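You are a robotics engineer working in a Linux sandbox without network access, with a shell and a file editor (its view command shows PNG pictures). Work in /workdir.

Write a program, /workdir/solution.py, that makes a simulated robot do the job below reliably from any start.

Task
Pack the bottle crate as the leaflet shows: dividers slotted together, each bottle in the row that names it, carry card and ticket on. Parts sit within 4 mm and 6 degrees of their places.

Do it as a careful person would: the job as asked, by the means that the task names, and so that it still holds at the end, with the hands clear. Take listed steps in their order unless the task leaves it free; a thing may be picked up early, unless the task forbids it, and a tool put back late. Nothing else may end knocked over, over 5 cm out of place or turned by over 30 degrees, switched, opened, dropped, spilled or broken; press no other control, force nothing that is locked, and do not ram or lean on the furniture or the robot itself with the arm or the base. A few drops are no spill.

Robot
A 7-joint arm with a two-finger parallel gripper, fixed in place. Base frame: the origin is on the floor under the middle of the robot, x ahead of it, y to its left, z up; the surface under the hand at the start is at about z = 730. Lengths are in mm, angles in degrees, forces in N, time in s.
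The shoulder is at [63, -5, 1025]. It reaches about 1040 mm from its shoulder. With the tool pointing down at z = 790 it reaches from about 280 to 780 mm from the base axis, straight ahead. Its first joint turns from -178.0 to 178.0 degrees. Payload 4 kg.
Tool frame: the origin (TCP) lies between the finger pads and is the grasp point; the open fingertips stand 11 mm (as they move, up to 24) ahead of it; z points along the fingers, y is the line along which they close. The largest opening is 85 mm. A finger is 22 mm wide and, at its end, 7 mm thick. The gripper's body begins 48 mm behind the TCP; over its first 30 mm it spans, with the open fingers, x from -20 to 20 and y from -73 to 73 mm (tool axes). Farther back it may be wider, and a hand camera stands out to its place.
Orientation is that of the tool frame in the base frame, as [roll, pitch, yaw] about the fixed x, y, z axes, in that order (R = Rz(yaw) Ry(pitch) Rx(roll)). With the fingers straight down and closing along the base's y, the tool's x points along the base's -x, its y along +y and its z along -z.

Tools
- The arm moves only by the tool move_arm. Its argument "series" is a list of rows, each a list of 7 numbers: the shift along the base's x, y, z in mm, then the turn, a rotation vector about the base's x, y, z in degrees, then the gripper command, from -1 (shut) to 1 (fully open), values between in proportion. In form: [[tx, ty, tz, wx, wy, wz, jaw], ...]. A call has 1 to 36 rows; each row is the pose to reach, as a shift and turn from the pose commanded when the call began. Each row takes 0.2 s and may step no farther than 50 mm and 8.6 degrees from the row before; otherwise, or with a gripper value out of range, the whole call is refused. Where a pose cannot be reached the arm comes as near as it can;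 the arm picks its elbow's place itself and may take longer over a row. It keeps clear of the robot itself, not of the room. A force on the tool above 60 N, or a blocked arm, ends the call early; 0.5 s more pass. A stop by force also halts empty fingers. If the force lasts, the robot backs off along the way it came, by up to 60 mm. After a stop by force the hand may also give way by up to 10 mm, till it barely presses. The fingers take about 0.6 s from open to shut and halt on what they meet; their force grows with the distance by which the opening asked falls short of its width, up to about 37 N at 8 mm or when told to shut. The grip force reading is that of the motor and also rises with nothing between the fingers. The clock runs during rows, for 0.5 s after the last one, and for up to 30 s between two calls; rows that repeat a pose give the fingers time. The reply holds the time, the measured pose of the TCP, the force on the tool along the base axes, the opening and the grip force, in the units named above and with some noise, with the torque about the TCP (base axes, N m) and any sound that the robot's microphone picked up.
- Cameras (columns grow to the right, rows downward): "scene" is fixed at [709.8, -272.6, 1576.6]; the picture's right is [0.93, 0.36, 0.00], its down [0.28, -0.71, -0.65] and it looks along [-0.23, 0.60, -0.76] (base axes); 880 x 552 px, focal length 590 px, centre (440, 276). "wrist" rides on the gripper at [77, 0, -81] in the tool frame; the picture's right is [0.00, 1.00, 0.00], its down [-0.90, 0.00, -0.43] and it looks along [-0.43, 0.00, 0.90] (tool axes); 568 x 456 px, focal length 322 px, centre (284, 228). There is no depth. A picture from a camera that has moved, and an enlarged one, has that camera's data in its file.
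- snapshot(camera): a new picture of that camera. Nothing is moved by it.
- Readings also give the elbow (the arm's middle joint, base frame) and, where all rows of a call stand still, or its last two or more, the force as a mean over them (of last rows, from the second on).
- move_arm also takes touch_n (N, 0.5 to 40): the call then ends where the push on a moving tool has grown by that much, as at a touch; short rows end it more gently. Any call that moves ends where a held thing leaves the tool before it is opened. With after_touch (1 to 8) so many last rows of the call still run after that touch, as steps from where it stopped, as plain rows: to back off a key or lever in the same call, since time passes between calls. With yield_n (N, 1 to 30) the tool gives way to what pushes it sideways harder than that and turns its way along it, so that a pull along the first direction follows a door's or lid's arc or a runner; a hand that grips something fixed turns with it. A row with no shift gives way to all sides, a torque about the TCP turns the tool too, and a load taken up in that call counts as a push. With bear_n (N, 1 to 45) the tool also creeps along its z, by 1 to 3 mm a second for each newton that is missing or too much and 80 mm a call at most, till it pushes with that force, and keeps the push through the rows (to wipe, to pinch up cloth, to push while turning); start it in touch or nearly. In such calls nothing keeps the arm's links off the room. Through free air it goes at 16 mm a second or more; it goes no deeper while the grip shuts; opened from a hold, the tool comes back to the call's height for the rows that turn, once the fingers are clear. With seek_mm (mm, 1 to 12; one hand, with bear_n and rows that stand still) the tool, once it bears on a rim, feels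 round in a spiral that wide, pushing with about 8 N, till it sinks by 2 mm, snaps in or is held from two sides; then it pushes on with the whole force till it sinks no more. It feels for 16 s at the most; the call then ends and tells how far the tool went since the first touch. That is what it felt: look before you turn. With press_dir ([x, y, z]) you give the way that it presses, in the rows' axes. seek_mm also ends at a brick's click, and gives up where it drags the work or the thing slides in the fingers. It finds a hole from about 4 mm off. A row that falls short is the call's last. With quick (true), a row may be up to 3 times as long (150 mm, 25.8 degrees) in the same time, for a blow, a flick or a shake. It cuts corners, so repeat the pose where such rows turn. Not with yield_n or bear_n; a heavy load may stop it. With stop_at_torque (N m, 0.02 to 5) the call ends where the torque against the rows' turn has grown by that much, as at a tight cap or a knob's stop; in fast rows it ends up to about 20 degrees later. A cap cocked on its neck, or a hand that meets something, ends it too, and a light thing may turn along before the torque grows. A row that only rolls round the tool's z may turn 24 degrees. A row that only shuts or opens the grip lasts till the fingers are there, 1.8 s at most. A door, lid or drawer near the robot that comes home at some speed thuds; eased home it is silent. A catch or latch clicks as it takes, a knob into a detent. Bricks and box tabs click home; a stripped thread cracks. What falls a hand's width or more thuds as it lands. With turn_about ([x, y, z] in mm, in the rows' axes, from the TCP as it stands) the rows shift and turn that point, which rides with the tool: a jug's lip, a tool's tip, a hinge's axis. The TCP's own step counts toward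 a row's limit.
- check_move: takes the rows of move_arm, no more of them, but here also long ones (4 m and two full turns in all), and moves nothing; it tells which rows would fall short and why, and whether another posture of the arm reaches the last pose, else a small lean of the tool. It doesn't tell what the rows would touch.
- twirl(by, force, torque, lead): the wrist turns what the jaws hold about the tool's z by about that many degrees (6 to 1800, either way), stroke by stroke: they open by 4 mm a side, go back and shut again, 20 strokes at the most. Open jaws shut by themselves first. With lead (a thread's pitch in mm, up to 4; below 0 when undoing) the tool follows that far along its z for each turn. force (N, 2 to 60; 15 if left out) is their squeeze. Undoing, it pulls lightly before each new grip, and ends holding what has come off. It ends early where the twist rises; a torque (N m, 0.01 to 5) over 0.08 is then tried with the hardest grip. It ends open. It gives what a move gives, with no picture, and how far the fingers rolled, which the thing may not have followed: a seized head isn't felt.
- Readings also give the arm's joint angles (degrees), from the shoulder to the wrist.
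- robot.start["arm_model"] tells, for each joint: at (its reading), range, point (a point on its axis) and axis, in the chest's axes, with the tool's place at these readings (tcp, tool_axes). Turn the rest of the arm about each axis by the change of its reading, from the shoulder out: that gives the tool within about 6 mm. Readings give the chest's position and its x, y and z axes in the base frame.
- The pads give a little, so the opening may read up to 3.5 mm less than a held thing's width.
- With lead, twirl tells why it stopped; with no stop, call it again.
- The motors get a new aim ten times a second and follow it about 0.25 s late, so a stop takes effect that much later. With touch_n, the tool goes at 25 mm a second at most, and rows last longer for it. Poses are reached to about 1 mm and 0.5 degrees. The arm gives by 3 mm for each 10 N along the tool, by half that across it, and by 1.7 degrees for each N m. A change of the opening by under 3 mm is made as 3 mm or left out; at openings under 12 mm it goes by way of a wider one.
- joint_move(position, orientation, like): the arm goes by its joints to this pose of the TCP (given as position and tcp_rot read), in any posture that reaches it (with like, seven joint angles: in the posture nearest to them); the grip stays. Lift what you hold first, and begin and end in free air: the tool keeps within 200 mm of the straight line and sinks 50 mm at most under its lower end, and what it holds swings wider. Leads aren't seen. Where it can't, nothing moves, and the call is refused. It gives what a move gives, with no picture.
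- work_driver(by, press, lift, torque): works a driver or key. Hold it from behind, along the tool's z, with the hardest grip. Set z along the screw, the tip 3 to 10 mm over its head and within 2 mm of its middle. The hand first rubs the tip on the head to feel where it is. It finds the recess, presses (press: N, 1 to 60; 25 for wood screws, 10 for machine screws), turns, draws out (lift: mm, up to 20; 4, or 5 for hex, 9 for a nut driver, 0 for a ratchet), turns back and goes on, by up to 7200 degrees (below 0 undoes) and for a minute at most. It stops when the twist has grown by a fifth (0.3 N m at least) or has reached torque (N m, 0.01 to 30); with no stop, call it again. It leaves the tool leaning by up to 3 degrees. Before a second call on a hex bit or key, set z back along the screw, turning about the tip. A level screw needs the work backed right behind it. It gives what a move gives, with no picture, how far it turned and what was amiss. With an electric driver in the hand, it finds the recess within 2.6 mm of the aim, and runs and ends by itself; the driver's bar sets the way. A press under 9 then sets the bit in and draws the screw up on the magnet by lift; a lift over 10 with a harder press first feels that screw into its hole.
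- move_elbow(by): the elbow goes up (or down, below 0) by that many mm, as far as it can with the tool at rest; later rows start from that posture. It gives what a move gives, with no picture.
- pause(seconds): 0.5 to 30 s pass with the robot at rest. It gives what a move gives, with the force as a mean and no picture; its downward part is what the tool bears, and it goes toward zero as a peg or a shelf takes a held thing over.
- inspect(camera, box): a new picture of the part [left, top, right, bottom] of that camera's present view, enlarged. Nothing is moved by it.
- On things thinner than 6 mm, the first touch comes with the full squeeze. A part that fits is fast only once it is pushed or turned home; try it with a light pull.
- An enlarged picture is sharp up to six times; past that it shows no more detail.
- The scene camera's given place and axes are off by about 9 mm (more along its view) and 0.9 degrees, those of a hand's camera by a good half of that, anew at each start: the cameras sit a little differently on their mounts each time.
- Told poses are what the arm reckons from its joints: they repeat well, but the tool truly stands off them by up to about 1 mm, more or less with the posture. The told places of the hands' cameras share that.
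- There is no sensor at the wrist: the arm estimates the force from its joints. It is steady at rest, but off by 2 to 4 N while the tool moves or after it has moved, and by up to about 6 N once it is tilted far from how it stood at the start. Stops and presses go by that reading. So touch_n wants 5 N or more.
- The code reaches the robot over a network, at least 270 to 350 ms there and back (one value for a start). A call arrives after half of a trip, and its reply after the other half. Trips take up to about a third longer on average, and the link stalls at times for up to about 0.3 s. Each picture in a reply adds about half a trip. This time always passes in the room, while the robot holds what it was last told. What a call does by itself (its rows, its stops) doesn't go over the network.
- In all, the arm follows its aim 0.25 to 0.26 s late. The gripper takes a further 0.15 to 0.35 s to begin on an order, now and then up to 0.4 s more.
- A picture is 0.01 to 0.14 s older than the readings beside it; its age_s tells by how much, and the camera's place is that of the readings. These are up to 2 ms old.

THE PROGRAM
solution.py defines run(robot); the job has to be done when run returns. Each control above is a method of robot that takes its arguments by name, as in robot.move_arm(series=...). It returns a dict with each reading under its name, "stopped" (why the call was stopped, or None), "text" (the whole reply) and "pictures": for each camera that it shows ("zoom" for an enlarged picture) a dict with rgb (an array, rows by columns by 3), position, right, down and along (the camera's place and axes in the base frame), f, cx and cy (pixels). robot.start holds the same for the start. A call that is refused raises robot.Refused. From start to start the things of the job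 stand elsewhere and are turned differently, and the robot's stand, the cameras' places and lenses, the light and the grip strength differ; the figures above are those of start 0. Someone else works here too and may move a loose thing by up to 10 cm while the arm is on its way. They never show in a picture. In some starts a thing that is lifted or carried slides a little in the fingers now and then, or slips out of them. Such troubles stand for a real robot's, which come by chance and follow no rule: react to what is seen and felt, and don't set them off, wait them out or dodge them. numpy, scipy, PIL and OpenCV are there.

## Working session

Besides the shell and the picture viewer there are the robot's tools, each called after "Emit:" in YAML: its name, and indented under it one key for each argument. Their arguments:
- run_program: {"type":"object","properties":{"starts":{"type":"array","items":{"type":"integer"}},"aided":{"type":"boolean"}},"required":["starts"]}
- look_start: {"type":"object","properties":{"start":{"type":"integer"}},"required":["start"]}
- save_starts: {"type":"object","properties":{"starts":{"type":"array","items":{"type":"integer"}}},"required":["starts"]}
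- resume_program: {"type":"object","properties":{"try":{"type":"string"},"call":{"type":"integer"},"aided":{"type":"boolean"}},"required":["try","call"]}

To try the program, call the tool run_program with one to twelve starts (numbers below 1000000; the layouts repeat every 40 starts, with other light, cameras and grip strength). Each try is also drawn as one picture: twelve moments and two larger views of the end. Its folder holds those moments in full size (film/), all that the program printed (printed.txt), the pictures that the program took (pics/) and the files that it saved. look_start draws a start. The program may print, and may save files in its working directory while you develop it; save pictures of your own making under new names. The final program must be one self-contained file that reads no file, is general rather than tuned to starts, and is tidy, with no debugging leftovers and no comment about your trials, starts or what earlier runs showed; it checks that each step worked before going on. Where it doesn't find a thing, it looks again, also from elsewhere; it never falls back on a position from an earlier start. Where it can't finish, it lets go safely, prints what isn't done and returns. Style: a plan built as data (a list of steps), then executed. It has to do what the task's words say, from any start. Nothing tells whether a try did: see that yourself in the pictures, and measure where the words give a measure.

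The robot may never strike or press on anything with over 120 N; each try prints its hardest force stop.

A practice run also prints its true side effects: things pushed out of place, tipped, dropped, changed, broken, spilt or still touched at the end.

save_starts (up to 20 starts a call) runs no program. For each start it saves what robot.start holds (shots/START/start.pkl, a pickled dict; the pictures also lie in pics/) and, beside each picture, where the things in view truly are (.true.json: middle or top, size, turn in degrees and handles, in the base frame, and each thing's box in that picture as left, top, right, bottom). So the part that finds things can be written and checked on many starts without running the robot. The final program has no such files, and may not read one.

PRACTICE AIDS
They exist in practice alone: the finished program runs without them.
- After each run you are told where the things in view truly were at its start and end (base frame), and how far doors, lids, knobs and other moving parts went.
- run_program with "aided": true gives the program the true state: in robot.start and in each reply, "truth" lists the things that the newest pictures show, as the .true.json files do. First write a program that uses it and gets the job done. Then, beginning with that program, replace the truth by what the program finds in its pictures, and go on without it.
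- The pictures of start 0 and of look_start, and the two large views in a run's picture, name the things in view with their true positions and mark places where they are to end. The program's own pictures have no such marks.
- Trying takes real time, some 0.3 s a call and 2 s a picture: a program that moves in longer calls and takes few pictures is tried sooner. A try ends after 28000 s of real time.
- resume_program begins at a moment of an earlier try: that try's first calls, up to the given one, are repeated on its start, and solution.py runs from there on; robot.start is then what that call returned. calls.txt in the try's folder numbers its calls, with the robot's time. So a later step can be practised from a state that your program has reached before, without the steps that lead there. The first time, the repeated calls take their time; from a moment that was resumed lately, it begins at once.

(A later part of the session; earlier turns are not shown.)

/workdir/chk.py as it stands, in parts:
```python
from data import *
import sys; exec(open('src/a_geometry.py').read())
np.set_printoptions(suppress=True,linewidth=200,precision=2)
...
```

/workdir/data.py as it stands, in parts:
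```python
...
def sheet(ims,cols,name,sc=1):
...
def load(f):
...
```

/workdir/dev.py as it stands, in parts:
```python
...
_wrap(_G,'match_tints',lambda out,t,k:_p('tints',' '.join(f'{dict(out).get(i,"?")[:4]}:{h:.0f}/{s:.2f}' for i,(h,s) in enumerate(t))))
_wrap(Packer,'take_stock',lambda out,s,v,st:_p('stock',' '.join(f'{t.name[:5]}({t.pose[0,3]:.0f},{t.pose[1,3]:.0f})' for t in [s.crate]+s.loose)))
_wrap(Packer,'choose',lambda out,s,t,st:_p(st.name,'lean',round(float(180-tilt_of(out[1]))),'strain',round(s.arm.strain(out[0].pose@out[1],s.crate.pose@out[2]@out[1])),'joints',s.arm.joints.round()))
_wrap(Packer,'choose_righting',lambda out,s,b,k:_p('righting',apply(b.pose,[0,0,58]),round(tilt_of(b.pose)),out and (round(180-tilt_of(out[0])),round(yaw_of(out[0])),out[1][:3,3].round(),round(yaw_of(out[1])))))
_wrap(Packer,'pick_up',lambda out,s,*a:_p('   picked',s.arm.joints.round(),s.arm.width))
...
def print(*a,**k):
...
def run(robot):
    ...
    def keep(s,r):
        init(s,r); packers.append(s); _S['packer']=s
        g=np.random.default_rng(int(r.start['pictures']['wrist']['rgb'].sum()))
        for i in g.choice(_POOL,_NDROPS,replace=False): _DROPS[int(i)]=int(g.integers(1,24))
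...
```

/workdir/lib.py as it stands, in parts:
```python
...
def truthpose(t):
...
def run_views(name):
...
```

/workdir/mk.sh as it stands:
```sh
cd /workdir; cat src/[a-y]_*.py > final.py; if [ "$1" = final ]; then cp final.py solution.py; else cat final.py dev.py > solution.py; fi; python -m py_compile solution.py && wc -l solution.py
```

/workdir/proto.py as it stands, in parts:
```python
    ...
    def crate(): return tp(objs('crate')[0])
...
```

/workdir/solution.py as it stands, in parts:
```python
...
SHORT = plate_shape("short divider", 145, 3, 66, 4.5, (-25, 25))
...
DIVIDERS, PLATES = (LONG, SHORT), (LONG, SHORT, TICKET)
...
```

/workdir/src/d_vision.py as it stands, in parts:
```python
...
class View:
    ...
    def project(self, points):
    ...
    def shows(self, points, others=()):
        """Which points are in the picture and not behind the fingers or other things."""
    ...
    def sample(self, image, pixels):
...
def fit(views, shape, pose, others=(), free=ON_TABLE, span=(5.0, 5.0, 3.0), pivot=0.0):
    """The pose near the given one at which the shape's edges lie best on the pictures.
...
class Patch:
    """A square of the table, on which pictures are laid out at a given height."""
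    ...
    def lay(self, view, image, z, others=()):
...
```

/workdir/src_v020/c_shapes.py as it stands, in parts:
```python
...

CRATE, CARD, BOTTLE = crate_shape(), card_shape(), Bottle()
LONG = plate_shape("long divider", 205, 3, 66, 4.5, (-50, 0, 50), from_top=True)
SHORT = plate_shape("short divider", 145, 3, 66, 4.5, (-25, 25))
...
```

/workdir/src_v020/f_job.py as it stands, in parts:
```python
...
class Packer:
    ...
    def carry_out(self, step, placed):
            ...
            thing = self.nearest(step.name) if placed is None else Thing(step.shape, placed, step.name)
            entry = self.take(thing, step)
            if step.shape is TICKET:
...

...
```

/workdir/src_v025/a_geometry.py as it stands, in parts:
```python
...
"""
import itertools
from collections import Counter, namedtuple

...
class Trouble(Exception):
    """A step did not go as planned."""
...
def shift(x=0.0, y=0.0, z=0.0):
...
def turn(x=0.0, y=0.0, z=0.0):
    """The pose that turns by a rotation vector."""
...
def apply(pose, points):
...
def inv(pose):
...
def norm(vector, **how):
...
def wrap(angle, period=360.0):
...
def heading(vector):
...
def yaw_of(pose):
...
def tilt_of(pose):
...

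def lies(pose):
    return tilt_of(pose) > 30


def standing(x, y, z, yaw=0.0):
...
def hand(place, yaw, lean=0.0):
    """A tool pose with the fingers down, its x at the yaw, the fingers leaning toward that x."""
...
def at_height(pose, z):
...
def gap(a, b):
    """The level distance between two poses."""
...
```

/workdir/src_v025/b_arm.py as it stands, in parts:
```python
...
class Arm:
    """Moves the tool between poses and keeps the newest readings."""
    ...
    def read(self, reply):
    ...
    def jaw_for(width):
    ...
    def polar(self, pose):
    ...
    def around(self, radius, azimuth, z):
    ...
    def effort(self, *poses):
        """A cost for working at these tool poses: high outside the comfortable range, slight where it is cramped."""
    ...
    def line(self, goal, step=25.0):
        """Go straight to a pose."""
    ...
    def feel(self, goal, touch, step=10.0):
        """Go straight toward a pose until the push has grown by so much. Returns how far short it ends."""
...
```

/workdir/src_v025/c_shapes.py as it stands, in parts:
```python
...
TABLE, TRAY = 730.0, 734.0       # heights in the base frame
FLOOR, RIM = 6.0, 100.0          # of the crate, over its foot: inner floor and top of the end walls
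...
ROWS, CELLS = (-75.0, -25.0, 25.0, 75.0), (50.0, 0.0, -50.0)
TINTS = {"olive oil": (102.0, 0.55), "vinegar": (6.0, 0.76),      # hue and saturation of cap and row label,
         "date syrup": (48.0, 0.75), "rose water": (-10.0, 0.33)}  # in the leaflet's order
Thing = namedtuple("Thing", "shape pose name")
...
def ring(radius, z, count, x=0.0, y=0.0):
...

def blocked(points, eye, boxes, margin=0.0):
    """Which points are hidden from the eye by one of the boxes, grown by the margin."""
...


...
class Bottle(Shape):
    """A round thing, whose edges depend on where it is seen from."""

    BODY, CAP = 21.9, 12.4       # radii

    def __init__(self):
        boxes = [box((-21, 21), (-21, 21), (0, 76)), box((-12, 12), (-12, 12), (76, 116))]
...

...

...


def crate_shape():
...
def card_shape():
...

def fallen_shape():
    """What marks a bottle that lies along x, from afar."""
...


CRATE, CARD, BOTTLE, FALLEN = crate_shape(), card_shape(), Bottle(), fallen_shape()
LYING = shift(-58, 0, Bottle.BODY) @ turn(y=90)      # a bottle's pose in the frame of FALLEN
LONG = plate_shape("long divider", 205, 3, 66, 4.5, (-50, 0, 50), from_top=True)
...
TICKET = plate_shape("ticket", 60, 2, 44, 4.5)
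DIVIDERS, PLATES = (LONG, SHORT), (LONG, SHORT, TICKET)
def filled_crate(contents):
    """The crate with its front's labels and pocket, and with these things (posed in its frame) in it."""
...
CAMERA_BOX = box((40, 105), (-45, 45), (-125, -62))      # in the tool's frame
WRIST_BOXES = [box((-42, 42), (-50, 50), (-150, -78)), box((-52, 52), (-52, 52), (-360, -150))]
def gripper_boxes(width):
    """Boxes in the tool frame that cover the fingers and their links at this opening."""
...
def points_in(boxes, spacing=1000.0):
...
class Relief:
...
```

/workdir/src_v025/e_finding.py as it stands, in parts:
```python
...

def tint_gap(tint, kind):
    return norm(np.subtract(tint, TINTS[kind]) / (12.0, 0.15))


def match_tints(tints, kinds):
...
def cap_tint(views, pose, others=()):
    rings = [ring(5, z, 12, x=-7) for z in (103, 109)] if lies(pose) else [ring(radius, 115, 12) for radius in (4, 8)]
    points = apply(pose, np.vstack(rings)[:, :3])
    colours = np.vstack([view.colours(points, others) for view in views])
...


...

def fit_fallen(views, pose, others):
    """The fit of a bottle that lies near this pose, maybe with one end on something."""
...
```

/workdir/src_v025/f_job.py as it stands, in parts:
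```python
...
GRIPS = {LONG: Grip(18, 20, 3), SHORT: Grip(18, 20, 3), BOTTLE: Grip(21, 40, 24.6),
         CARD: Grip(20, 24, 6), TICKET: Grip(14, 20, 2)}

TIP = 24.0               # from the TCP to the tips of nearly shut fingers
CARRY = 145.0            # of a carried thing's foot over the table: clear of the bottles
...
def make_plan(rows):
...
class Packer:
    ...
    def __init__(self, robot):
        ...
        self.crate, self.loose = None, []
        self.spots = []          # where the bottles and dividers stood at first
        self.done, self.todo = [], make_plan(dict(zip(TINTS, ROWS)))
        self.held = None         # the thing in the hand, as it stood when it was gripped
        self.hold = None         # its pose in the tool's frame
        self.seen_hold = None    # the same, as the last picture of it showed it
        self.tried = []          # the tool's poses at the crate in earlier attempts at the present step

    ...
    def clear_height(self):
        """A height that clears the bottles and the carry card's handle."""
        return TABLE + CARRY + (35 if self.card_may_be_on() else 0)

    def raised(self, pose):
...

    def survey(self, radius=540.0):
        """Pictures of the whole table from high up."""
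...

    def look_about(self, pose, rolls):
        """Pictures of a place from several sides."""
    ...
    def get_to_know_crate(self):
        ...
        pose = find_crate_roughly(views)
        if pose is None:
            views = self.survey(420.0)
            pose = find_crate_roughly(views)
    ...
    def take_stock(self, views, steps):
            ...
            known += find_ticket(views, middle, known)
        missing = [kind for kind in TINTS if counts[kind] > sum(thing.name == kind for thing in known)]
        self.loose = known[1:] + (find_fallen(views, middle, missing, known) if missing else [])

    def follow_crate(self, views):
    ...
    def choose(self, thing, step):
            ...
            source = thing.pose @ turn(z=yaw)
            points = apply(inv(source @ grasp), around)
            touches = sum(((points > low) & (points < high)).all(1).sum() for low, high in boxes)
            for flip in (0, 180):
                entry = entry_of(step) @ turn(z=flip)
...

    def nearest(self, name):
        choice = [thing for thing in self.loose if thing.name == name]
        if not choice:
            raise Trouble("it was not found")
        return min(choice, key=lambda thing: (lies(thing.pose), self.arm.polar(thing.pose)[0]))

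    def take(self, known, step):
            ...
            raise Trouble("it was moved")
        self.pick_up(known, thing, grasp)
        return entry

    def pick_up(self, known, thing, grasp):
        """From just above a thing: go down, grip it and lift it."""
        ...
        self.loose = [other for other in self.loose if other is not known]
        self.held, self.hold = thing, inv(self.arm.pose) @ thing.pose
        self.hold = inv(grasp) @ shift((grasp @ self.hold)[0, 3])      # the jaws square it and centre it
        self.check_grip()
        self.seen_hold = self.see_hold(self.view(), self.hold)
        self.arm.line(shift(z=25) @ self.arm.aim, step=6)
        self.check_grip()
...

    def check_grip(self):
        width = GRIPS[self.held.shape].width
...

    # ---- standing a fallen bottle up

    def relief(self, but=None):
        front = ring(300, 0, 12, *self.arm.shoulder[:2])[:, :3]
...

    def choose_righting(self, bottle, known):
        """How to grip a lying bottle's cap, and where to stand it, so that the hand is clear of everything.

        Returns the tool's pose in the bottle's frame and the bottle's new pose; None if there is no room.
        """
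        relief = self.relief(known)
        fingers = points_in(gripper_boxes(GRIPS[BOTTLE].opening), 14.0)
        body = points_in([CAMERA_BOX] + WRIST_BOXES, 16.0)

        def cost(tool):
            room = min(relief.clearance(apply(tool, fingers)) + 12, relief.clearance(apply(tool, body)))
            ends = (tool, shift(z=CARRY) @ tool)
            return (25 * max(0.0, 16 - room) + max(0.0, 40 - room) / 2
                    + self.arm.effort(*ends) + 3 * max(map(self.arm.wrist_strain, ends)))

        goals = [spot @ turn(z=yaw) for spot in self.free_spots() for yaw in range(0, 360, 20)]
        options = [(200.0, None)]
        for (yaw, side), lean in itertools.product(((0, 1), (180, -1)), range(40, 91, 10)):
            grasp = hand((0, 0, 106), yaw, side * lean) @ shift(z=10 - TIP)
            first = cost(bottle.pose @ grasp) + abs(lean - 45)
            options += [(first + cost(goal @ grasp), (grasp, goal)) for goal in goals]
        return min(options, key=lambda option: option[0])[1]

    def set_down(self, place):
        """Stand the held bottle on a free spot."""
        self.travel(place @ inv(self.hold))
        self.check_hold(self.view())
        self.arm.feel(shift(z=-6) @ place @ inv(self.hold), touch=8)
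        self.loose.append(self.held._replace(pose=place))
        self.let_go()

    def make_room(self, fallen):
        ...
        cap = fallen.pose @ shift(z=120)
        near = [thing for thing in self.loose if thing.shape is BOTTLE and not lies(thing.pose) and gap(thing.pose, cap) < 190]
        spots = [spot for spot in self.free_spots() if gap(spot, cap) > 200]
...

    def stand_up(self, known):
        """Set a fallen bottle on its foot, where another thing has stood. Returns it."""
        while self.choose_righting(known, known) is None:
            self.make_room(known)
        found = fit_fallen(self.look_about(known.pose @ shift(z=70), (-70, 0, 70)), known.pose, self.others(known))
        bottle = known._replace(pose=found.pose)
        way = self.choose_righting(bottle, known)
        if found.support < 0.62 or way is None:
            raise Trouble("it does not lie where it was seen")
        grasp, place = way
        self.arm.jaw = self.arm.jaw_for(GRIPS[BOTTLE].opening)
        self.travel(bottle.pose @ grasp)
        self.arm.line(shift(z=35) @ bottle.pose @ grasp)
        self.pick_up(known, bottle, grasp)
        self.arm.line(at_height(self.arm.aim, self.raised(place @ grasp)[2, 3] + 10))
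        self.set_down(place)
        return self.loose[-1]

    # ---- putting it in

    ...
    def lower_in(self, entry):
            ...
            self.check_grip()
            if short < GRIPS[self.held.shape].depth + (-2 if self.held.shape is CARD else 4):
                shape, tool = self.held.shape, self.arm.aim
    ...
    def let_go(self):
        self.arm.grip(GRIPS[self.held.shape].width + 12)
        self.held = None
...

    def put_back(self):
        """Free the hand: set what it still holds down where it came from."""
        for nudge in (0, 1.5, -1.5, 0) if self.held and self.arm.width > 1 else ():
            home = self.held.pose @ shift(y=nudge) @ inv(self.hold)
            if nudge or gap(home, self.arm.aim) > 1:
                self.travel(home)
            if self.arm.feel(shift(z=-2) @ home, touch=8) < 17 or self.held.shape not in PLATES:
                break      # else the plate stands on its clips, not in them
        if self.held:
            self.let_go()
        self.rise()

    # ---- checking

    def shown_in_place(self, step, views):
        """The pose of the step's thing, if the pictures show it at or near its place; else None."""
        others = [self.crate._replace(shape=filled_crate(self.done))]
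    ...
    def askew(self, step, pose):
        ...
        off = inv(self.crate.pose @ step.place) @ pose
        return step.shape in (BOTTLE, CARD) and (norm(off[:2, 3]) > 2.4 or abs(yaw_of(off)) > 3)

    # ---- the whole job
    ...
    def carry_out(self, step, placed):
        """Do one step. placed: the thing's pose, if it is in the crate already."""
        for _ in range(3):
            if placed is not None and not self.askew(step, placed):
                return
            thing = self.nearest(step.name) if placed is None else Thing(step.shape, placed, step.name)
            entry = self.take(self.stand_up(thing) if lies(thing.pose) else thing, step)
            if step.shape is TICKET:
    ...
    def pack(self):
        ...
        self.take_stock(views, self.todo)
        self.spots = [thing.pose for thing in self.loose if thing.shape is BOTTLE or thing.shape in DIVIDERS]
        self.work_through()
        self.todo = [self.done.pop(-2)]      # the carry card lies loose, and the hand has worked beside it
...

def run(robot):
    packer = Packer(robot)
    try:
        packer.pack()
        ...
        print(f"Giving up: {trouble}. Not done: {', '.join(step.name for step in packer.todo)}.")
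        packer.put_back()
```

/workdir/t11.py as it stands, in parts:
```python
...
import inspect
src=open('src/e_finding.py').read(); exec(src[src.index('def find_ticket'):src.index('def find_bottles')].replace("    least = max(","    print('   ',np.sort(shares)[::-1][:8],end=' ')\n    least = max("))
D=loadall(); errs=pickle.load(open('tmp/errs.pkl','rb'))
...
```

```bash
cd /workdir && python - <<'E'
def edit(p,pairs):
    s=open(p).read()
    for a,b in pairs:
        if isinstance(a,tuple):
            i=s.index(a[0]); j=s.index(a[1],i) if a[1] else len(s); s=s[:i]+b+s[j:]
        else:
            assert s.count(a)==1,(p,a,s.count(a)); s=s.replace(a,b)
    open(p,'w').write(s)
edit('src/a_geometry.py',[('''def lies(pose):
    return tilt_of(pose) > 30
''','''def leans(pose):
    return tilt_of(pose) > 6
''')])
edit('src/c_shapes.py',[
(('def fallen_shape','CRATE, CARD, BOTTLE'),''),
('CRATE, CARD, BOTTLE, FALLEN = crate_shape(), card_shape(), Bottle(), fallen_shape()\n','CRATE, CARD, BOTTLE = crate_shape(), card_shape(), Bottle()\n'),
(('LYING = ','LONG = '),''),
("    BODY, CAP = 21.9, 12.4       # radii\n","    BODY, CAP = 21.9, 12.4       # radii\n    CAP_MIDDLE = 106.0           # over its foot\n"),
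('def blocked(','''def inside(points, boxes, margin=0.0):
    """Which points lie in one of the boxes, grown by the margin."""
    return np.any([((points > low - margin) & (points < high + margin)).all(1) for low, high in boxes], axis=0)


def blocked('''),
])
edit('src/e_finding.py',[
('''def tint_gap(tint, kind):
    return norm(np.subtract(tint, TINTS[kind]) / (12.0, 0.15))
''','''def tint_gap(tint, kind):
    hue, saturation = TINTS[kind]
    return np.hypot(wrap(tint[0] - hue) / 12, (tint[1] - saturation) / 0.15)
'''),
('''    rings = [ring(5, z, 12, x=-7) for z in (103, 109)] if lies(pose) else [ring(radius, 115, 12) for radius in (4, 8)]
''','''    lying = tilt_of(pose) > 55
    rings = [ring(5, z, 12, x=-7) for z in (103, 109)] if lying else [ring(radius, 115, 12) for radius in (4, 8)]
'''),
(('def fit_fallen',None),'''# ---------------------------------------------------------------- finding a bottle that was dropped

AXES = np.array([(turn(z=yaw) @ turn(y=tilt))[:3, 2] for tilt in range(0, 113, 7)
                 for yaw in np.linspace(0, 360, 1 + int(50 * np.sin(np.radians(tilt))), endpoint=False)])


def cap_of(pose):
    return apply(pose, [0, 0, Bottle.CAP_MIDDLE])


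def bottle_along(axis, cap):
    """The pose of a bottle with this axis and its cap at this point. Its y is level."""
    return standing(*cap, heading(axis)) @ turn(y=heading([axis[2], norm(axis[:2])])) @ shift(z=-Bottle.CAP_MIDDLE)


def fit_stray(views, pose, others):
    """The fit of a bottle that stands, leans or lies near this pose."""
    for free, span in (((1, 3, 2, 0, 4), (6.0, 9.0, 7.0)), ((0, 4, 2, 1, 3), (7.0, 10.0, 3.0))):
        found = fit(views, BOTTLE, pose, others, free, span, Bottle.CAP_MIDDLE)
        pose = bottle_along(found.pose[:3, 2], cap_of(found.pose))
    return found._replace(pose=pose)


def tintedness(view, kind):
    """A picture of how bright in a kind's tint it is around each pixel, from 0 to 1."""
    hue, saturation, value = cv2.split(cv2.cvtColor(np.float32(view.rgb) / 255, cv2.COLOR_RGB2HSV))
    share = np.exp(-tint_gap((hue, saturation), kind) ** 2) * np.minimum(1, value / np.percentile(value, 60)) ** 2
    return cv2.GaussianBlur(np.float32(share), (0, 0), 4)


def whiteness(view):
    """A picture of how white it is around each pixel, from 0 to 1."""
    share = np.minimum(1, view.rgb.min(2) / np.percentile(view.rgb.max(2), 95)) ** 2
    return cv2.GaussianBlur(np.float32(share), (0, 0), 4)


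def likely_caps(views, middle, kind, others):
    """Points over the table, outside the known things, that all pictures show in a kind's tint; the best first."""
    patch, heights = Patch(middle, 650, 5.0), np.arange(TABLE + 12, TABLE + 200, 8)
    total, weight = np.zeros((2,) + patch.xy.shape[:2] + heights.shape, np.float32)
    for view in views:
        image = tintedness(view, kind)
        for level, z in enumerate(heights):
            share, seen = patch.lay(view, image, z, others)
            total[..., level] += seen * np.log(share + 0.03)
            weight[..., level] += seen
    score = (total - 3) / (weight + 1)
    i, j, level = np.nonzero((score == maximum_filter(score, (5, 5, 3))) & (weight > 1))
    points = np.column_stack([patch.xy[i, j], heights[level]])[np.argsort(-score[i, j, level])]
    for shape, pose, _ in others:
        points = points[~inside(apply(inv(pose), points), shape.boxes, 5.0)]
    return points


def likely_axes(views, whites, cap, others):
    """For a bottle with its cap here: upright, and the three axes at which its white label shows best."""
    def white_at(heights):
        total, weight = 0.0, 1.0
        for (view, white), z in itertools.product(zip(views, whites), heights):
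            way = view.eye - cap
            side = way - AXES * (AXES @ way)[:, None]
            size = norm(side, axis=1)
            points = cap + AXES * (z - Bottle.CAP_MIDDLE) + side * (Bottle.BODY / size)[:, None]
            seen = view.shows(points, others) * size / norm(way)
            total, weight = total + seen * view.sample(white, view.project(points)[None])[0], weight + seen
        return total / weight

    score = white_at((36, 49)) - white_at((12, 70))
    lowest = cap[2] - AXES[:, 2] * Bottle.CAP_MIDDLE - Bottle.BODY * norm(AXES[:, :2], axis=1)
    score[lowest < TABLE - 13] = -1
    chosen = [AXES[0]]
    for _ in range(3):
        score[AXES @ chosen[-1] > 0.98] = -1
        chosen.append(AXES[score.argmax()])
    return chosen


def find_strays(views, middle, kind, count, others):
    """Up to so many bottles of a kind, wherever and however they have come to rest."""
    whites = [whiteness(view) for view in views]
    fits = [fit_stray(views, bottle_along(axis, cap), others) for cap in likely_caps(views, middle, kind, others)[:12]
            for axis in likely_axes(views, whites, cap, others)]
    found = []
    for seen in sorted(fits, key=lambda seen: -seen.support):
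        waist = apply(seen.pose, [[0, 0, 45]])
        new = not any(inside(apply(inv(pose), waist), shape.boxes).any() for shape, pose, _ in others + found)
        if new and seen.support > 0.72 and seen.count > 60 and kind_of_bottle(views, seen.pose, others) == kind:
            found.append(Thing(BOTTLE, seen.pose, kind))
    return found[:count]


'''),
])
edit('src/f_job.py',[
('''         CARD: Grip(20, 24, 6), TICKET: Grip(14, 20, 2)}
''','''         CARD: Grip(20, 24, 6), TICKET: Grip(14, 20, 2)}
CAP_GRIP, BODY_GRIP = Grip(11, 40, 24.6), Grip(72, 60, 43.6)      # across a fallen bottle, so far below its top
'''),
('''        self.hold = None         # its pose in the tool's frame
        self.seen_hold = None    # the same, as the last picture of it showed it
''','''        self.grip = None         # how it is gripped
        self.hold = None         # its pose in the tool's frame
'''),
('''        """A height that clears the bottles and the carry card's handle."""
        return TABLE + CARRY + (35 if self.card_may_be_on() else 0)
''','''        """A height that clears the bottles, wherever they are, and the carry card's handle."""
        caps = [cap_of(thing.pose)[2] + 30 for thing in self.loose if thing.shape is BOTTLE]
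        return max(caps + [TABLE + CARRY + (35 if self.card_may_be_on() else 0)])
'''),
(('    def survey(','    def look_about('),'''    def survey(self, again=False):
        """Pictures of the whole table from high up; again: from other places."""
        radius, first = (440, -43) if again else (540, -55)

        def station(azimuth):
            return hand(self.arm.around(radius, azimuth, 1120), azimuth + 90, 15)

        here = self.arm.polar(self.arm.aim)[1]
        self.travel(station(here))
        return [self.view_from(station(azimuth)) for azimuth in sorted(range(first, 100, 25), reverse=bool(here > 20))]

'''),
('self.survey(420.0)','self.survey(again=True)'),
('''        missing = [kind for kind in TINTS if counts[kind] > sum(thing.name == kind for thing in known)]
        self.loose = known[1:] + (find_fallen(views, middle, missing, known) if missing else [])
''','''        missing = Counter({kind: counts[kind] for kind in TINTS}) - Counter(thing.name for thing in known)
        if missing:
            views = views + self.survey(again=True)
        for kind, count in missing.items():
            known += find_strays(views, middle, kind, count, known)
        self.loose = known[1:]
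'''),
('''            points = apply(inv(source @ grasp), around)
            touches = sum(((points > low) & (points < high)).all(1).sum() for low, high in boxes)
''','''            touches = inside(apply(inv(source @ grasp), around), boxes).sum()
'''),
('''    def nearest(self, name):
        choice''','''    def nearest(self, name):
        """Which of the things of this name to take next: one that is in or on the crate, else the nearest."""
        choice'''),
('(lies(thing.pose), self.arm.polar(thing.pose)[0])','(gap(thing.pose, self.crate.pose) > 110, self.arm.polar(thing.pose)[0])'),
('''        self.pick_up(known, thing, grasp)
        return entry

    def pick_up(self, known, thing, grasp):''','''        self.pick_up(known, thing, grasp, grip)
        return entry

    def pick_up(self, known, thing, grasp, grip):'''),
('''        self.held, self.hold = thing, inv(self.arm.pose) @ thing.pose
        self.hold = inv(grasp) @ shift((grasp @ self.hold)[0, 3])      # the jaws square it and centre it
        self.check_grip()
        self.seen_hold = self.see_hold(self.view(), self.hold)
''','''        self.held, self.grip = thing, grip
        along = (grasp @ inv(self.arm.pose) @ thing.pose)[0, 3]
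        self.hold = inv(grasp) @ shift(along)      # the jaws square it and centre it
        self.check_grip()
'''),
(('    def check_grip(self):','    # ---- standing a fallen'),'''    def holds(self):
        return self.held is not None and 0.55 * self.grip.width < self.arm.width < self.grip.width + 2.5

    def check_grip(self):
        if not self.holds():
            raise Trouble("it is not in the fingers")

    def check_hold(self, view):
        """Allow for the held thing having slid or pivoted in the fingers. A plate, seen edge on, doesn't show it."""
        self.check_grip()
        shape, pose = self.held.shape, view.tool @ self.hold
        if shape in PLATES:
            return
        still = fit([view], shape, pose, free=(0, 2, 1), span=(1.0, 2.0, 1.0))
        moved = fit([view], shape, pose, free=(0, 2, 4, 1), span=(5.0, 16.0, 12.0), pivot=inv(self.hold)[2, 3])
        sunk = (inv(pose) @ still.pose)[2, 3]
        if moved.support > max(0.65, still.support + 0.12):
            change = inv(pose) @ moved.pose
            self.hold = self.hold @ shift(y=-change[1, 3]) @ change
        elif still.support > 0.75 and abs(sunk) > 3:
            self.hold = self.hold @ shift(z=sunk)

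'''),
(('    def choose_righting(','    def set_down('),'''    def choose_righting(self, bottle, known):
        """How to grip a fallen bottle, and where to stand it, so that the hand is clear of everything.

        Returns the bottle with its x along the hand's, the tool's pose in its frame, the grip and the
        bottle's new pose; None if there is no room.
        """
        relief, tilt = self.relief(known), tilt_of(bottle.pose)
        fingers = {grip: points_in(gripper_boxes(grip.opening), 14.0) for grip in (CAP_GRIP, BODY_GRIP)}
        body = points_in([CAMERA_BOX] + WRIST_BOXES, 16.0)

        def cost(tool, grip):
            room = min(relief.clearance(apply(tool, fingers[grip])) + 12, relief.clearance(apply(tool, body)))
            ends = (tool, shift(z=CARRY) @ tool)
            return (25 * max(0.0, 16 - room) + max(0.0, 40 - room) / 2 + (180 - tilt_of(tool)) / 3
                    + self.arm.effort(*ends) + 3 * max(map(self.arm.wrist_strain, ends)))

        goals = [spot @ turn(z=yaw) for spot in self.free_spots() for yaw in range(0, 360, 20)]
        options, most = [], 220.0
        for grip, (yaw, side), lean in itertools.product(fingers, ((0, 1), (180, -1)), range(0, 91, 10)):
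            if abs(tilt - lean) > 55 or (grip is BODY_GRIP and min(lean, tilt) < 60):
                continue
            source = bottle.pose @ turn(z=yaw)
            grasp = hand((0, 0, BOTTLE.height - grip.depth), 0, side * lean) @ shift(z=10 - TIP)
            first = cost(source @ grasp, grip)
            options += [(first + cost(goal @ grasp, grip), bottle._replace(pose=source), grasp, grip, goal)
                        for goal in goals if first < most]
        best = min(options, key=lambda option: option[0], default=(most,))
        return best[1:] if best[0] < most else None

'''),
('not lies(thing.pose) and gap','not leans(thing.pose) and gap'),
(('    def stand_up(','    # ---- putting it in'),'''    def stand_up(self, known):
        """Set a fallen bottle on its foot, where another thing has stood."""
        while self.choose_righting(known, known) is None:
            self.make_room(known)
        found = fit_stray(self.look_about(known.pose @ shift(z=70), (-70, 0, 70)), known.pose, self.others(known))
        way = self.choose_righting(known._replace(pose=found.pose), known)
        if found.support < 0.65 or way is None:
            raise Trouble("it does not lie where it was seen")
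        bottle, grasp, grip, place = way
        self.arm.jaw = self.arm.jaw_for(grip.opening)
        self.travel(bottle.pose @ grasp)
        self.arm.line(shift(z=40) @ bottle.pose @ grasp)
        self.pick_up(known, bottle, grasp, grip)
        self.arm.line(at_height(self.arm.aim, max(self.arm.aim[2, 3], self.raised(place @ grasp)[2, 3] + 10)))
        self.set_down(place)

'''),
('''            if short < GRIPS[self.held.shape].depth + (-2''','''            if short > RIM + 5:
                raise Trouble("something is in its place")
            if short < self.grip.depth + (-2'''),
('self.arm.grip(GRIPS[self.held.shape].width + 12)','self.arm.grip(self.grip.width + 12)'),
('''        if pose is None:
            views = self.look_about(self.crate.pose, (-90, 0, 90))''','''        if pose is None or self.askew(step, pose):
            views = self.look_about(self.crate.pose, (-90, 0, 90))'''),
('''        return step.shape in (BOTTLE, CARD) and (norm(off[:2, 3]) > 2.4 or abs(yaw_of(off)) > 3)
''','''        return norm(off[:2, 3]) > {BOTTLE: 3.0, CARD: 2.4}.get(step.shape, np.inf) or (step.shape is CARD and abs(yaw_of(off)) > 3)
'''),
('''        for _ in range(3):
            if placed is not None''','''        for fallen in [thing for thing in self.loose if leans(thing.pose)]:
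            self.stand_up(fallen)
        for _ in range(3):
            if placed is not None'''),
('entry = self.take(self.stand_up(thing) if lies(thing.pose) else thing, step)','entry = self.take(thing, step)'),
])
E
grep -n "lies(\|FALLEN\|LYING\|seen_hold\|see_hold" src/*.py dev.py | cut -c1-140
```

```text
dev.py:56:    if _S['tag'].replace('/fit_standing','').split('/')[-2] in('take','check_crate','see_hold','shown_in_place','stand_up'):
dev.py:69:for _n in ('take','check_crate','see_hold','find_placed','shown_in_place','ticket_sits','line_up','post_ticket','survey','look_abo
```

```bash
cd /workdir && cat > edit.py <<'E'
def edit(p,pairs):
    s=open(p).read()
    for a,b in pairs:
        if isinstance(a,tuple):
            i=s.index(a[0]); j=s.index(a[1],i) if a[1] else len(s); s=s[:i]+b+s[j:]
        else:
            assert s.count(a)==1,(p,a,s.count(a)); s=s.replace(a,b)
    open(p,'w').write(s)
E
python - <<'E'
from edit import edit
edit('src/f_job.py',[
(('    def put_back(self):','    # ---- checking'),'''    def put_back(self):
        """Free the hand: set what it still holds down where it came from."""
        for nudge in (0, 1.5, -1.5, 0) if self.held and self.arm.width > 1 else ():
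            home = self.held.pose @ shift(y=nudge)
            if nudge or gap(home @ inv(self.hold), self.arm.aim) > 1:
                self.rise()
                if self.holds():
                    self.check_hold(self.view())
                self.travel(home @ inv(self.hold))
            if self.arm.feel(shift(z=-2) @ home @ inv(self.hold), touch=8) < 17 or self.held.shape not in PLATES:
                break      # else the plate stands on its clips, not in them
        if self.held:
            self.let_go()
        self.rise()

'''),
('''        packer.put_back()''','''        with contextlib.suppress(Trouble, robot.Refused):
            packer.put_back()'''),
])
edit('src/a_geometry.py',[('import itertools\n','import contextlib\nimport itertools\n')])
s=open('dev.py').read().replace('see_hold','check_hold')
s=s.replace("""out and (round(180-tilt_of(out[0])),round(yaw_of(out[0])),out[1][:3,3].round(),round(yaw_of(out[1])))""","""out and (round(180-tilt_of(out[1])),out[2].width,out[3][:3,3].round(),round(yaw_of(out[3])))""")
s=s.replace("""f'{t.name[:5]}({t.pose[0,3]:.0f},{t.pose[1,3]:.0f})' for t""","""f'{t.name[:5]}({t.pose[0,3]:.0f},{t.pose[1,3]:.0f})'+(f'[z{t.pose[2,3]:.0f} tilt {tilt_of(t.pose):.0f}]' if tilt_of(t.pose)>0.01 else '') for t""")
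open('dev.py','w').write(s)
E
sh mk.sh; cat > t34.py <<'E'
from t31 import setup
from lib import *
import pickle,re
class R: pass
C=pickle.load(open('tmp/strays.pkl','rb')); C[1]['nd']=10; C[9]['nd']=9; C[8]['nd']=10; C[10]['nd']=13
import t31
for c in C[:10]:
    V,kind,others,done=setup(c); t=c['odd'][0]; t0=time.time()
    M={t31.BOTTLE:BOTTLE,t31.CARD:CARD,t31.TICKET:TICKET}
    done=make_plan(dict(zip(TINTS,ROWS)))[:len(done)]
    others=[Thing(filled_crate(done),c['crate'],'crate')]+[Thing(M[o.shape],o.pose,o.name) for o in others[1:]]
    F=find_strays(V,c['crate'][:3,3],kind,2,others); t1=time.time()
    print(c['name'],t['centre'],t['tilt'],[(apply(f.pose,[0,0,58]).round(),round(tilt_of(f.pose))) for f in F],round(t1-t0))
    d=pickle.load(open(f"runs/{c['name']}/data.pkl",'rb'))
    s=Packer.__new__(Packer); rb=R(); rb.start=d['start']; s.arm=Arm(rb); s.held=None
    line=[l for l in open(f"runs/{c['name']}/log.txt") if '] stock' in l][0]
    s.spots=[shift(int(x),int(y),734) for n,x,y in re.findall(r'(olive|vineg|date |rose |long |short)\((-?\d+),(-?\d+)\)',line)]
    s.crate=others[0]; s.loose=others[1:]+F
    for f in F:
        if leans(f.pose):
            w=s.choose_righting(f,f); print('    ',w and (round(180-tilt_of(w[1])),w[2],'tool tilt',round(180-tilt_of(w[0].pose@w[1])),w[3][:3,3]),round(time.time()-t1,1))
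E
python t34.py
```

```text
1630 solution.py
025_start45 [328.0, 318.0, 754.0] 98 [(array([327., 317., 755.]), 98)] 15
     None 0.2
025_start59 [640.0, 274.0, 792.0] 36 [(array([641., 273., 791.]), 37)] 14
     (30, Grip(depth=11, opening=40, width=24.6), 'tool tilt', 7, array([-13., 600., 734.])) 0.7
025_start51 [369.0, 525.0, 860.0] 0 [(array([368., 525., 861.]), 1)] 15
025_start52 [474.0, 328.0, 848.0] 40 [(array([473., 329., 849.]), 39)] 17
     (10, Grip(depth=11, opening=40, width=24.6), 'tool tilt', 29, array([145., 533., 734.])) 0.9
025_start55 [425.0, 63.0, 849.0] 39 [(array([425.,  63., 849.]), 39)] 19
     (10, Grip(depth=11, opening=40, width=24.6), 'tool tilt', 29, array([ 485., -314.,  734.])) 0.8
025_start56 [333.0, 328.0, 820.0] 100 [(array([333., 329., 820.]), 100)] 17
     (70, Grip(depth=72, opening=60, width=43.6), 'tool tilt', 30, array([-65., 524., 734.])) 0.5
025_start58 [477.0, 377.0, 825.0] 85 [(array([477., 378., 826.]), 82)] 17
     (80, Grip(depth=72, opening=60, width=43.6), 'tool tilt', 2, array([ 78., 535., 734.])) 0.3
025_start42 [345.0, 427.0, 847.0] 30 [(array([345., 426., 848.]), 31)] 16
     (10, Grip(depth=11, opening=40, width=24.6), 'tool tilt', 21, array([ 86., 522., 734.])) 0.7
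025_start42 [461.0, 511.0, 752.0] 90 [(array([460., 510., 752.]), 91)] 15
     None 0.1
025_start51 [265.0, 472.0, 810.0] 104 [(array([265., 473., 810.]), 105), (array([329., 528., 795.]), 2)] 18
     (80, Grip(depth=11, opening=40, width=24.6), 'tool tilt', 25, array([428., 245., 734.])) 0.6
```

```bash
cd /workdir && cat > t35.py <<'E'
from lib import *
import re
ims=[]
for name,lo in (('025_start58',247),('025_start56',135)):
    d=run_views(name)
    line=[l for l in open(f"runs/{name}/log.txt") if '] stock' in l][0]
    S=[shift(int(x),int(y),734) for n,x,y in re.findall(r'(long |short)\((-?\d+),(-?\d+)\)',line)]
    c=np.mean([s[:3,3] for s in S],axis=0)
    e=min([e for e in d['log'] if lo<e['call']<lo+25],key=lambda e:norm(e['view'].project(c[None])[0]-[284,170]))
    im=e['view'].rgb.copy()
    for s in S: cv2.polylines(im,[np.int32(e['view'].project(apply(s,ring(22,0,24)[:,:3])))],True,(255,0,0),1)
    ims.append(im[:360,60:520])
sheet(ims,2,'tmp/a.png')
E
python t35.py; sed -n '130,140p' runs/025_start56/calls.txt | cut -c1-150;
```

```text
130 299.7 s move_arm
131 301.8 s move_arm
132 302.2 s snapshot
133 304.4 s move_arm
134 306.5 s move_arm
135 311.0 s move_arm
136 313.2 s move_arm
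137 315.2 s move_arm
138 317.5 s move_arm
139 320.9 s move_arm
140 321.3 s snapshot
```

View /workdir/tmp/a.png

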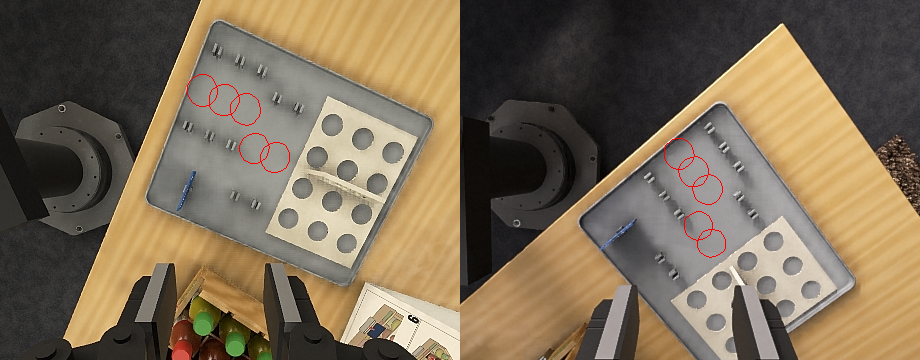

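```bash
cd /workdir && python - <<'E'
from edit import edit
edit('src/f_job.py',[
('''        self.spots = [thing.pose for thing in self.loose if thing.shape is BOTTLE or thing.shape in DIVIDERS]
''','''        self.note_spots()
'''),
("# where the bottles and dividers stood at first","# places where a bottle can stand"),
('''    def relief(self, but=None):''','''    def note_spots(self):
        """A bottle can stand where bottles stand now, and midway between the clips of the short dividers."""
        self.spots = [thing.pose for thing in self.loose if thing.shape is BOTTLE]
        shorts = [thing.pose[:3, 3] for thing in self.loose if thing.shape is SHORT]
        if len(shorts) == 3:
            self.spots.append(shift(*np.mean(shorts, axis=0)))

    def relief(self, but=None):'''),
])
E
cat > res.py <<'E'
"""usage: res.py bodyfile RUN:NDONE ... : build a solution.py that resumes with the state of one of these runs"""
import sys,pickle,subprocess,re,numpy as np
from lib import *
body=open(sys.argv[1]).read(); subprocess.run(['sh','mk.sh']); states=[]
for a in sys.argv[2:]:
    run,nd=a.split(':'); d=pickle.load(open(f'runs/{run}/data.pkl','rb'))
    line=[l for l in open(f'runs/{run}/log.txt') if '] stock' in l][0]
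    P=lambda pat:[(int(x),int(y)) for n,x,y in re.findall('('+pat+r')\((-?\d+),(-?\d+)\)',line)]
    spots=P('olive|vineg|date |rose ')+[tuple(np.mean(P('short'),axis=0).tolist())]
    tk=[(t['name'].replace('round ',''),truthpose(t).tolist()) for t in d['truth'] if 'ticket' in t['name'] or 'card' in t['name']]
    st={k:v for k,v in d['start'].items() if k!='truth'}
    states.append(dict(start=st,mount=d['mount'].tolist(),error=d['error'].tolist(),crate=d['crate'].tolist(),nd=int(nd),spots=spots,tk=tk,f=d['log'][0]['pic']['f']))
open('solution.py','a').write(f'''
_STATES={states!r}
def _resume(robot):
    pics=robot.snapshot(camera='wrist')['pictures']
    d=min(_STATES,key=lambda d:abs(d['f']-pics['wrist']['f']))
    robot.start={{**d['start'],**robot.start}}
    r=robot.pause(seconds=0.5); robot.start={{**robot.start,**r,'pictures':robot.snapshot(camera='wrist')['pictures']}}
    s=Packer(robot); s.lens.mount=np.array(d['mount']); s.lens.error=np.array(d['error'])
    s.done,s.todo=s.todo[:d['nd']],s.todo[d['nd']:]; s.crate=Thing(filled_crate(s.done),np.array(d['crate']),'crate')
    s.loose=[Thing(TICKET if 'tick' in n else CARD,np.array(p),n) for n,p in d['tk'] if n in [x.name for x in s.todo]]
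    s.spots=[shift(x,y,734) for x,y in d['spots']]
    return s
def run(robot):
    _go(robot)
{body}
'''.replace("def run(robot):\n    _go(robot)\n",""))
print([round(s['f'],2) for s in states])
E
cat > b6.py <<'E'
def _run(robot):
    s=_resume(robot); s.arm.jaw=s.arm.jaw_for(36)
    for k in range(3):
        try:
            s.carry_out(s.todo[0],s.recover()); print('step done'); break
        except Trouble as t: print('trouble',t)
    s.view_from(s.arm.aim)
E
sed -i "s/g=np.random.default_rng(int(r.start\['pictures'\]\['wrist'\]\['rgb'\].sum()))/g=np.random.default_rng(int(r.start['pictures']['wrist']['rgb'].sum()))/" dev.py
python res.py b6.py 025_start56:5 025_start58:12 025_start52:8 025_start51:8 025_start59:10 025_start55:6 025_start42:9; for s in 52 51 55 58 59; do grep -c 'stop: TEST' runs/025_start$s/log.txt; done; sed -n '247,249p' runs/025_start58/calls.txt
```

```text
1637 solution.py
[321.5, 321.5, 321.5, 321.5, 321.5, 321.5, 321.5]
1
1
1
1
1
247 543.5 s move_arm
248 545.6 s move_arm
249 547.9 s move_arm
```

Emit:
resume_program:
  try: "025_start56"
  call: 136
  aided: true

```text
start 56: the program ran to its end; ended at 799 s after 179 calls; force stops 0; side effects: bc oil1 is still touched; picture: runs/026_start56/film.png
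truly, at the start (base frame, mm): bottle crate middle [346.0, 384.0, 780.0], turned -41.0 degrees; short divider middle [-65.0, 525.0, 767.0], turned -46.0 degrees; short divider middle [-40.0, 548.0, 767.0], turned -46.0 degrees; short divider middle [-16.0, 572.0, 767.0], turned -46.0 degrees; long divider middle [40.0, 563.0, 767.0], turned -46.0 degrees; long divider middle [64.0, 587.0, 767.0], turned -46.0 degrees; carry card middle [140.0, 660.0, 765.0], turned -46.0 degrees; round ticket middle [57.0, 448.0, 756.0], turned -46.0 degrees; small olive oil bottle middle [566.0, 191.0, 792.0], turned -146.0 degrees; small olive oil bottle middle [513.0, 18.0, 792.0], turned 29.0 degrees; small olive oil bottle middle [562.0, 308.0, 792.0], turned -72.0 degrees; small vinegar bottle middle [509.0, 135.0, 792.0], turned 103.0 degrees; small vinegar bottle middle [392.0, 138.0, 792.0], turned -45.0 degrees; small vinegar bottle middle [682.0, 188.0, 792.0], turned 2.0 degrees; small date syrup bottle middle [569.0, 74.0, 792.0], turned 140.0 degrees; small date syrup bottle middle [626.0, 131.0, 792.0], turned -109.0 degrees
truly, at the end (base frame, mm): bottle crate middle [345.0, 383.0, 780.0], turned -41.0 degrees; short divider middle [348.0, 386.0, 769.0], turned -131.0 degrees; short divider middle [310.0, 419.0, 769.0], turned -131.0 degrees; short divider middle [386.0, 354.0, 769.0], turned -130.0 degrees; long divider middle [364.0, 405.0, 769.0], turned -40.0 degrees; long divider middle [332.0, 367.0, 769.0], turned -41.0 degrees; carry card middle [140.0, 660.0, 765.0], turned -46.0 degrees; round ticket middle [57.0, 447.0, 756.0], turned -46.0 degrees; small olive oil bottle middle [566.0, 191.0, 792.0], turned -146.0 degrees; small olive oil bottle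 middle [73.0, 499.0, 1009.0], turned -28.0 degrees; small olive oil bottle middle [562.0, 308.0, 792.0], turned -72.0 degrees; small vinegar bottle middle [509.0, 135.0, 792.0], turned 103.0 degrees; small vinegar bottle middle [392.0, 138.0, 792.0], turned -45.0 degrees; small vinegar bottle middle [682.0, 188.0, 792.0], turned 2.0 degrees; small date syrup bottle middle [569.0, 74.0, 792.0], turned 140.0 degrees; small date syrup bottle middle [626.0, 131.0, 792.0], turned -109.0 degrees
trouble the arm is stuck in an awkward posture
trouble the arm is stuck in an awkward posture
trouble the arm fell short of a pose
```

```bash
cd /workdir && cut -c1-330 runs/026_start56/log.txt | head -50
```

```text
[19 338s]    check_crate crate sup 0.00 e 0.00 n 0 d [-0.  0.  0.] [ 0.  0. -0.] truth[0.3 0.3 0. ] yaw -0.5 tilt 0
[26 358s]    shown_in_place bottle sup 0.31 e 0.40 n 169 d [ 3.3 -4.6  0. ] [ 0.  0. -0.] 
[26 358s] tints oliv:108/0.53 oliv:107/0.57 vine:4/0.73 rose:-14/0.40 rose:-13/0.42 date:43/0.83 vine:5/0.78 date:44/0.87 date:44/0.85 vine:4/0.71 rose:-14/0.42
[39 388s] stock crate(348,386) olive(565,191) olive(561,308) vineg(509,135) rose (452,78) rose (448,195) date (622,248) vineg(392,138) date (569,75) date (625,131) vineg(682,188) rose (505,251) carry(140,660) ticke(57,448) olive(381,298)[z830 tilt 100]
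[39 388s] righting [332.9 328.6 820.4] 100 (70, 24.6, array([-41., 548., 734.]), -120)
[45 420s]    stand_up bottle sup 0.91 e 0.98 n 286 d [2.1 0.  0.3] [ 0.2 -1.  -0. ] 
[45 420s]    stand_up bottle sup 0.91 e 0.98 n 285 d [-0.1  0.  -0. ] [0. 0. 0.] 
[45 420s] righting [333.  328.8 819.3] 99 (80, 43.6, array([-41., 548., 734.]), 80)
[48 428s]    feel short -0.3 [ 0.7 -0.1  1. ] 59.9
[51 433s]    picked [ 20.  50. -76. 102.  62.  86.  36.] 43.2
[54 442s]    TEXT 0.18] width: 43.2 grasp_force: 26.6 joint angles: [84.4, 18.4, -24.9, 141.8, -28.2, -52.5, 18.2] elbow: [79.0, 129.0, 1425.0] out of reach, approached as far as the arm can: row 1 (row 1: the arm would meet the robot's body; short by 14.0 mm and 3.0 degrees) joints allow a turn about the tool's z of: [260.0, 0.
[55 447s] !! trouble the arm is stuck in an awkward posture
[56 447s]    check_hold bottle sup 0.92 e 1.00 n 91 d [-1.9  0.7  2.1] [ 0. -0. -0.] truth[13.  -0.6 -4.7] yaw 80.7 tilt 12
[56 447s]    check_hold bottle sup 0.92 e 1.00 n 91 d [-1.7  0.7  2.2] [ 0.  -0.2  0. ] truth[12.8 -0.6 -4.9] yaw 80.7 tilt 12
[58 458s]    feel short 2.1 [ 0.6 -1.6  5.5] 43.2
[60 462s]    let go [103.  40.  64. 106. 158. -52. -66.]
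[76 485s]    check_crate crate sup 0.00 e 0.00 n 0 d [-0. -0.  0.] [0. 0. 0.] truth[-0.3 -0.8  0. ] yaw -0.5 tilt 0
[77 494s]    TEXT 5.6 grasp_force: 0.1 joint angles: [79.6, 74.5, 131.4, 93.3, 111.8, -117.4, -175.1] elbow: [149.1, 397.0, 1131.8] out of reach, approached as far as the arm can: row 22 (row 22: joint 6, 7 at its end (1 is at the shoulder); short by 10.0 mm and 1.0 degrees) joints allow a turn about the tool's z of: [0.0, -360.
[78 496s]    TEXT  width: 55.6 grasp_force: 0.1 joint angles: [80.1, 70.0, 131.7, 90.4, 115.3, -117.7, -175.5] elbow: [143.9, 388.1, 1163.9] out of reach, approached as far as the arm can: row 2 (row 2: joint 6, 7 at its end (1 is at the shoulder); short by 34.0 mm and 0.0 degrees) joints allow a turn about the tool's z of: [0.0
[85 522s]    shown_in_place bottle sup 0.35 e 0.47 n 193 d [ 3.7 -5.3  0. ] [0. 0. 0.] 
[85 522s] tints oliv:107/0.57 oliv:108/0.54 date:44/0.84 rose:-14/0.42 rose:-14/0.42 date:44/0.87 vine:5/0.80 rose:-14/0.41 vine:5/0.81 date:44/0.85 vine:4/0.72
[98 552s] stock crate(348,386) olive(563,308) olive(566,191) date (623,248) rose (450,195) rose (506,252) date (570,75) vineg(510,135) rose (453,78) vineg(393,138) date (626,131) vineg(683,188) carry(140,661) ticke(58,449) olive(382,298)[z828 tilt 99]
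[98 552s] righting [333.2 328.4 819.8] 99 (80, 43.6, array([-41., 548., 734.]), 80)
[104 586s]    stand_up bottle sup 0.89 e 0.98 n 283 d [0.6 0.4 0.4] [ 0.3 -0.  -0. ] 
[104 586s]    stand_up bottle sup 0.89 e 0.98 n 283 d [-0.  0. -0.] [0. 0. 0.] 
[104 586s] righting [332.9 328.5 819.1] 99 (80, 43.6, array([-41., 548., 734.]), 80)
[107 593s]    feel short -0.0 [1.6 0.9 2.3] 60.5
[110 599s]    picked [ 36.  31. -39. 102.  42.  65.  53.] 43.2
[113 608s]    TEXT .15, 0.41] width: 43.2 grasp_force: 26.8 joint angles: [63.0, 29.8, -58.4, 141.0, -39.7, -66.3, 35.5] elbow: [160.0, 178.0, 1392.9] out of reach, approached as far as the arm can: row 1 (row 1: the arm would meet the robot's body; short by 8.0 mm and 2.0 degrees) joints allow a turn about the tool's z of: [260
[114 613s] !! trouble the arm is stuck in an awkward posture
[115 613s]    check_hold bottle sup 0.93 e 1.00 n 91 d [-2.4  0.8  2.1] [-0. -0.  0.] truth[11.4 -0.7 -4.7] yaw 80.4 tilt 11
[115 613s]    check_hold bottle sup 0.92 e 1.00 n 91 d [-2.1  0.8  2.2] [-0.  -0.3  0. ] truth[11.1 -0.7 -4.9] yaw 80.4 tilt 11
[117 624s]    feel short 2.0 [ 1.9 -0.7  4.3] 43.2
[119 628s]    let go [103.  40.  65. 106. 158. -52. -66.]
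[135 651s]    check_crate crate sup 0.00 e 0.00 n 0 d [ 0. -0.  0.] [0. 0. 0.] truth[-0.2 -0.6  0. ] yaw -0.5 tilt 0
[136 660s]    TEXT 5.6 grasp_force: 0.3 joint angles: [79.6, 74.7, 131.5, 93.3, 111.7, -117.4, -175.5] elbow: [149.0, 396.9, 1131.1] out of reach, approached as far as the arm can: row 22 (row 22: joint 6, 7 at its end (1 is at the shoulder); short by 10.0 mm and 1.0 degrees) joints allow a turn about the tool's z of: [0.0, -360
[137 661s]    TEXT  width: 55.6 grasp_force: 0.2 joint angles: [80.4, 70.1, 132.1, 90.9, 115.1, -117.4, -175.2] elbow: [142.0, 388.9, 1163.9] out of reach, approached as far as the arm can: row 2 (row 2: joint 6, 7 at its end (1 is at the shoulder); short by 34.0 mm and 0.0 degrees) joints allow a turn about the tool's z of: [0.
[144 693s]    shown_in_place bottle sup 0.37 e 0.41 n 191 d [ 3.8 -5.   0. ] [ 0.  0. -0.] 
[144 693s] tints oliv:107/0.57 date:44/0.83 oliv:108/0.53 vine:4/0.73 vine:5/0.78 date:44/0.87 rose:-13/0.40 rose:-14/0.42 rose:-14/0.42 vine:4/0.71 date:44/0.75
[157 723s] stock crate(348,386) olive(562,308) date (623,248) olive(566,191) vineg(510,135) vineg(393,138) date (570,75) rose (453,78) rose (449,194) rose (506,251) vineg(683,188) date (626,131) carry(140,661) ticke(58,449) olive(381,297)[z828 tilt 98]
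[157 723s] righting [332.4 328.3 819.8] 98 (80, 43.6, array([-41., 548., 734.]), 80)
[163 758s]    stand_up bottle sup 0.89 e 0.98 n 284 d [0.7 0.3 0.2] [ 0.  -0.3 -0. ] 
[163 758s]    stand_up bottle sup 0.89 e 0.98 n 284 d [-0. -0. -0.] [-0.  0.  0.] 
[163 758s] righting [332.1 328.2 819.3] 98 (80, 43.6, array([-41., 548., 734.]), 80)
[166 765s]    feel short -0.2 [0.3 0.3 1.3] 60.5
[169 771s]    picked [ 35.  31. -39. 102.  42.  65.  54.] 43.2
[172 779s]    TEXT  0.18, 0.14] width: 43.2 grasp_force: 27.0 joint angles: [63.5, 29.6, -57.6, 141.3, -38.9, -66.3, 34.8] elbow: [158.0, 178.1, 1393.0] out of reach, approached as far as the arm can: row 1 (row 1: the arm would meet the robot's body; short by 8.0 mm and 2.0 degrees) joints allow a turn about the tool's z of: [2
[175 797s]    TEXT , 0.15] width: 43.2 grasp_force: 26.6 joint angles: [70.5, 21.5, -47.6, 140.1, 123.1, 58.6, -146.7] elbow: [117.0, 138.9, 1418.1] out of reach, approached as far as the arm can: row 15 (row 15: the arm would meet the robot's body; short by 21.0 mm and 3.0 degrees) joints allow a turn about the tool's z of: [40
[175 797s] !! trouble the arm fell short of a pose
[177 798s] end cpu 110 lowest elbow 1131.1
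```

```bash
cd /workdir && grep -l check_move *.py runs/*/solution.py | head; grep -h -A6 "check_move" reach0.py | head -30; grep -rh "would" runs/00[1-6]*/printed.txt 2>/dev/null | head -8 | cut -c1-600
```

```text
b1.py
runs/015_start14/solution.py
```

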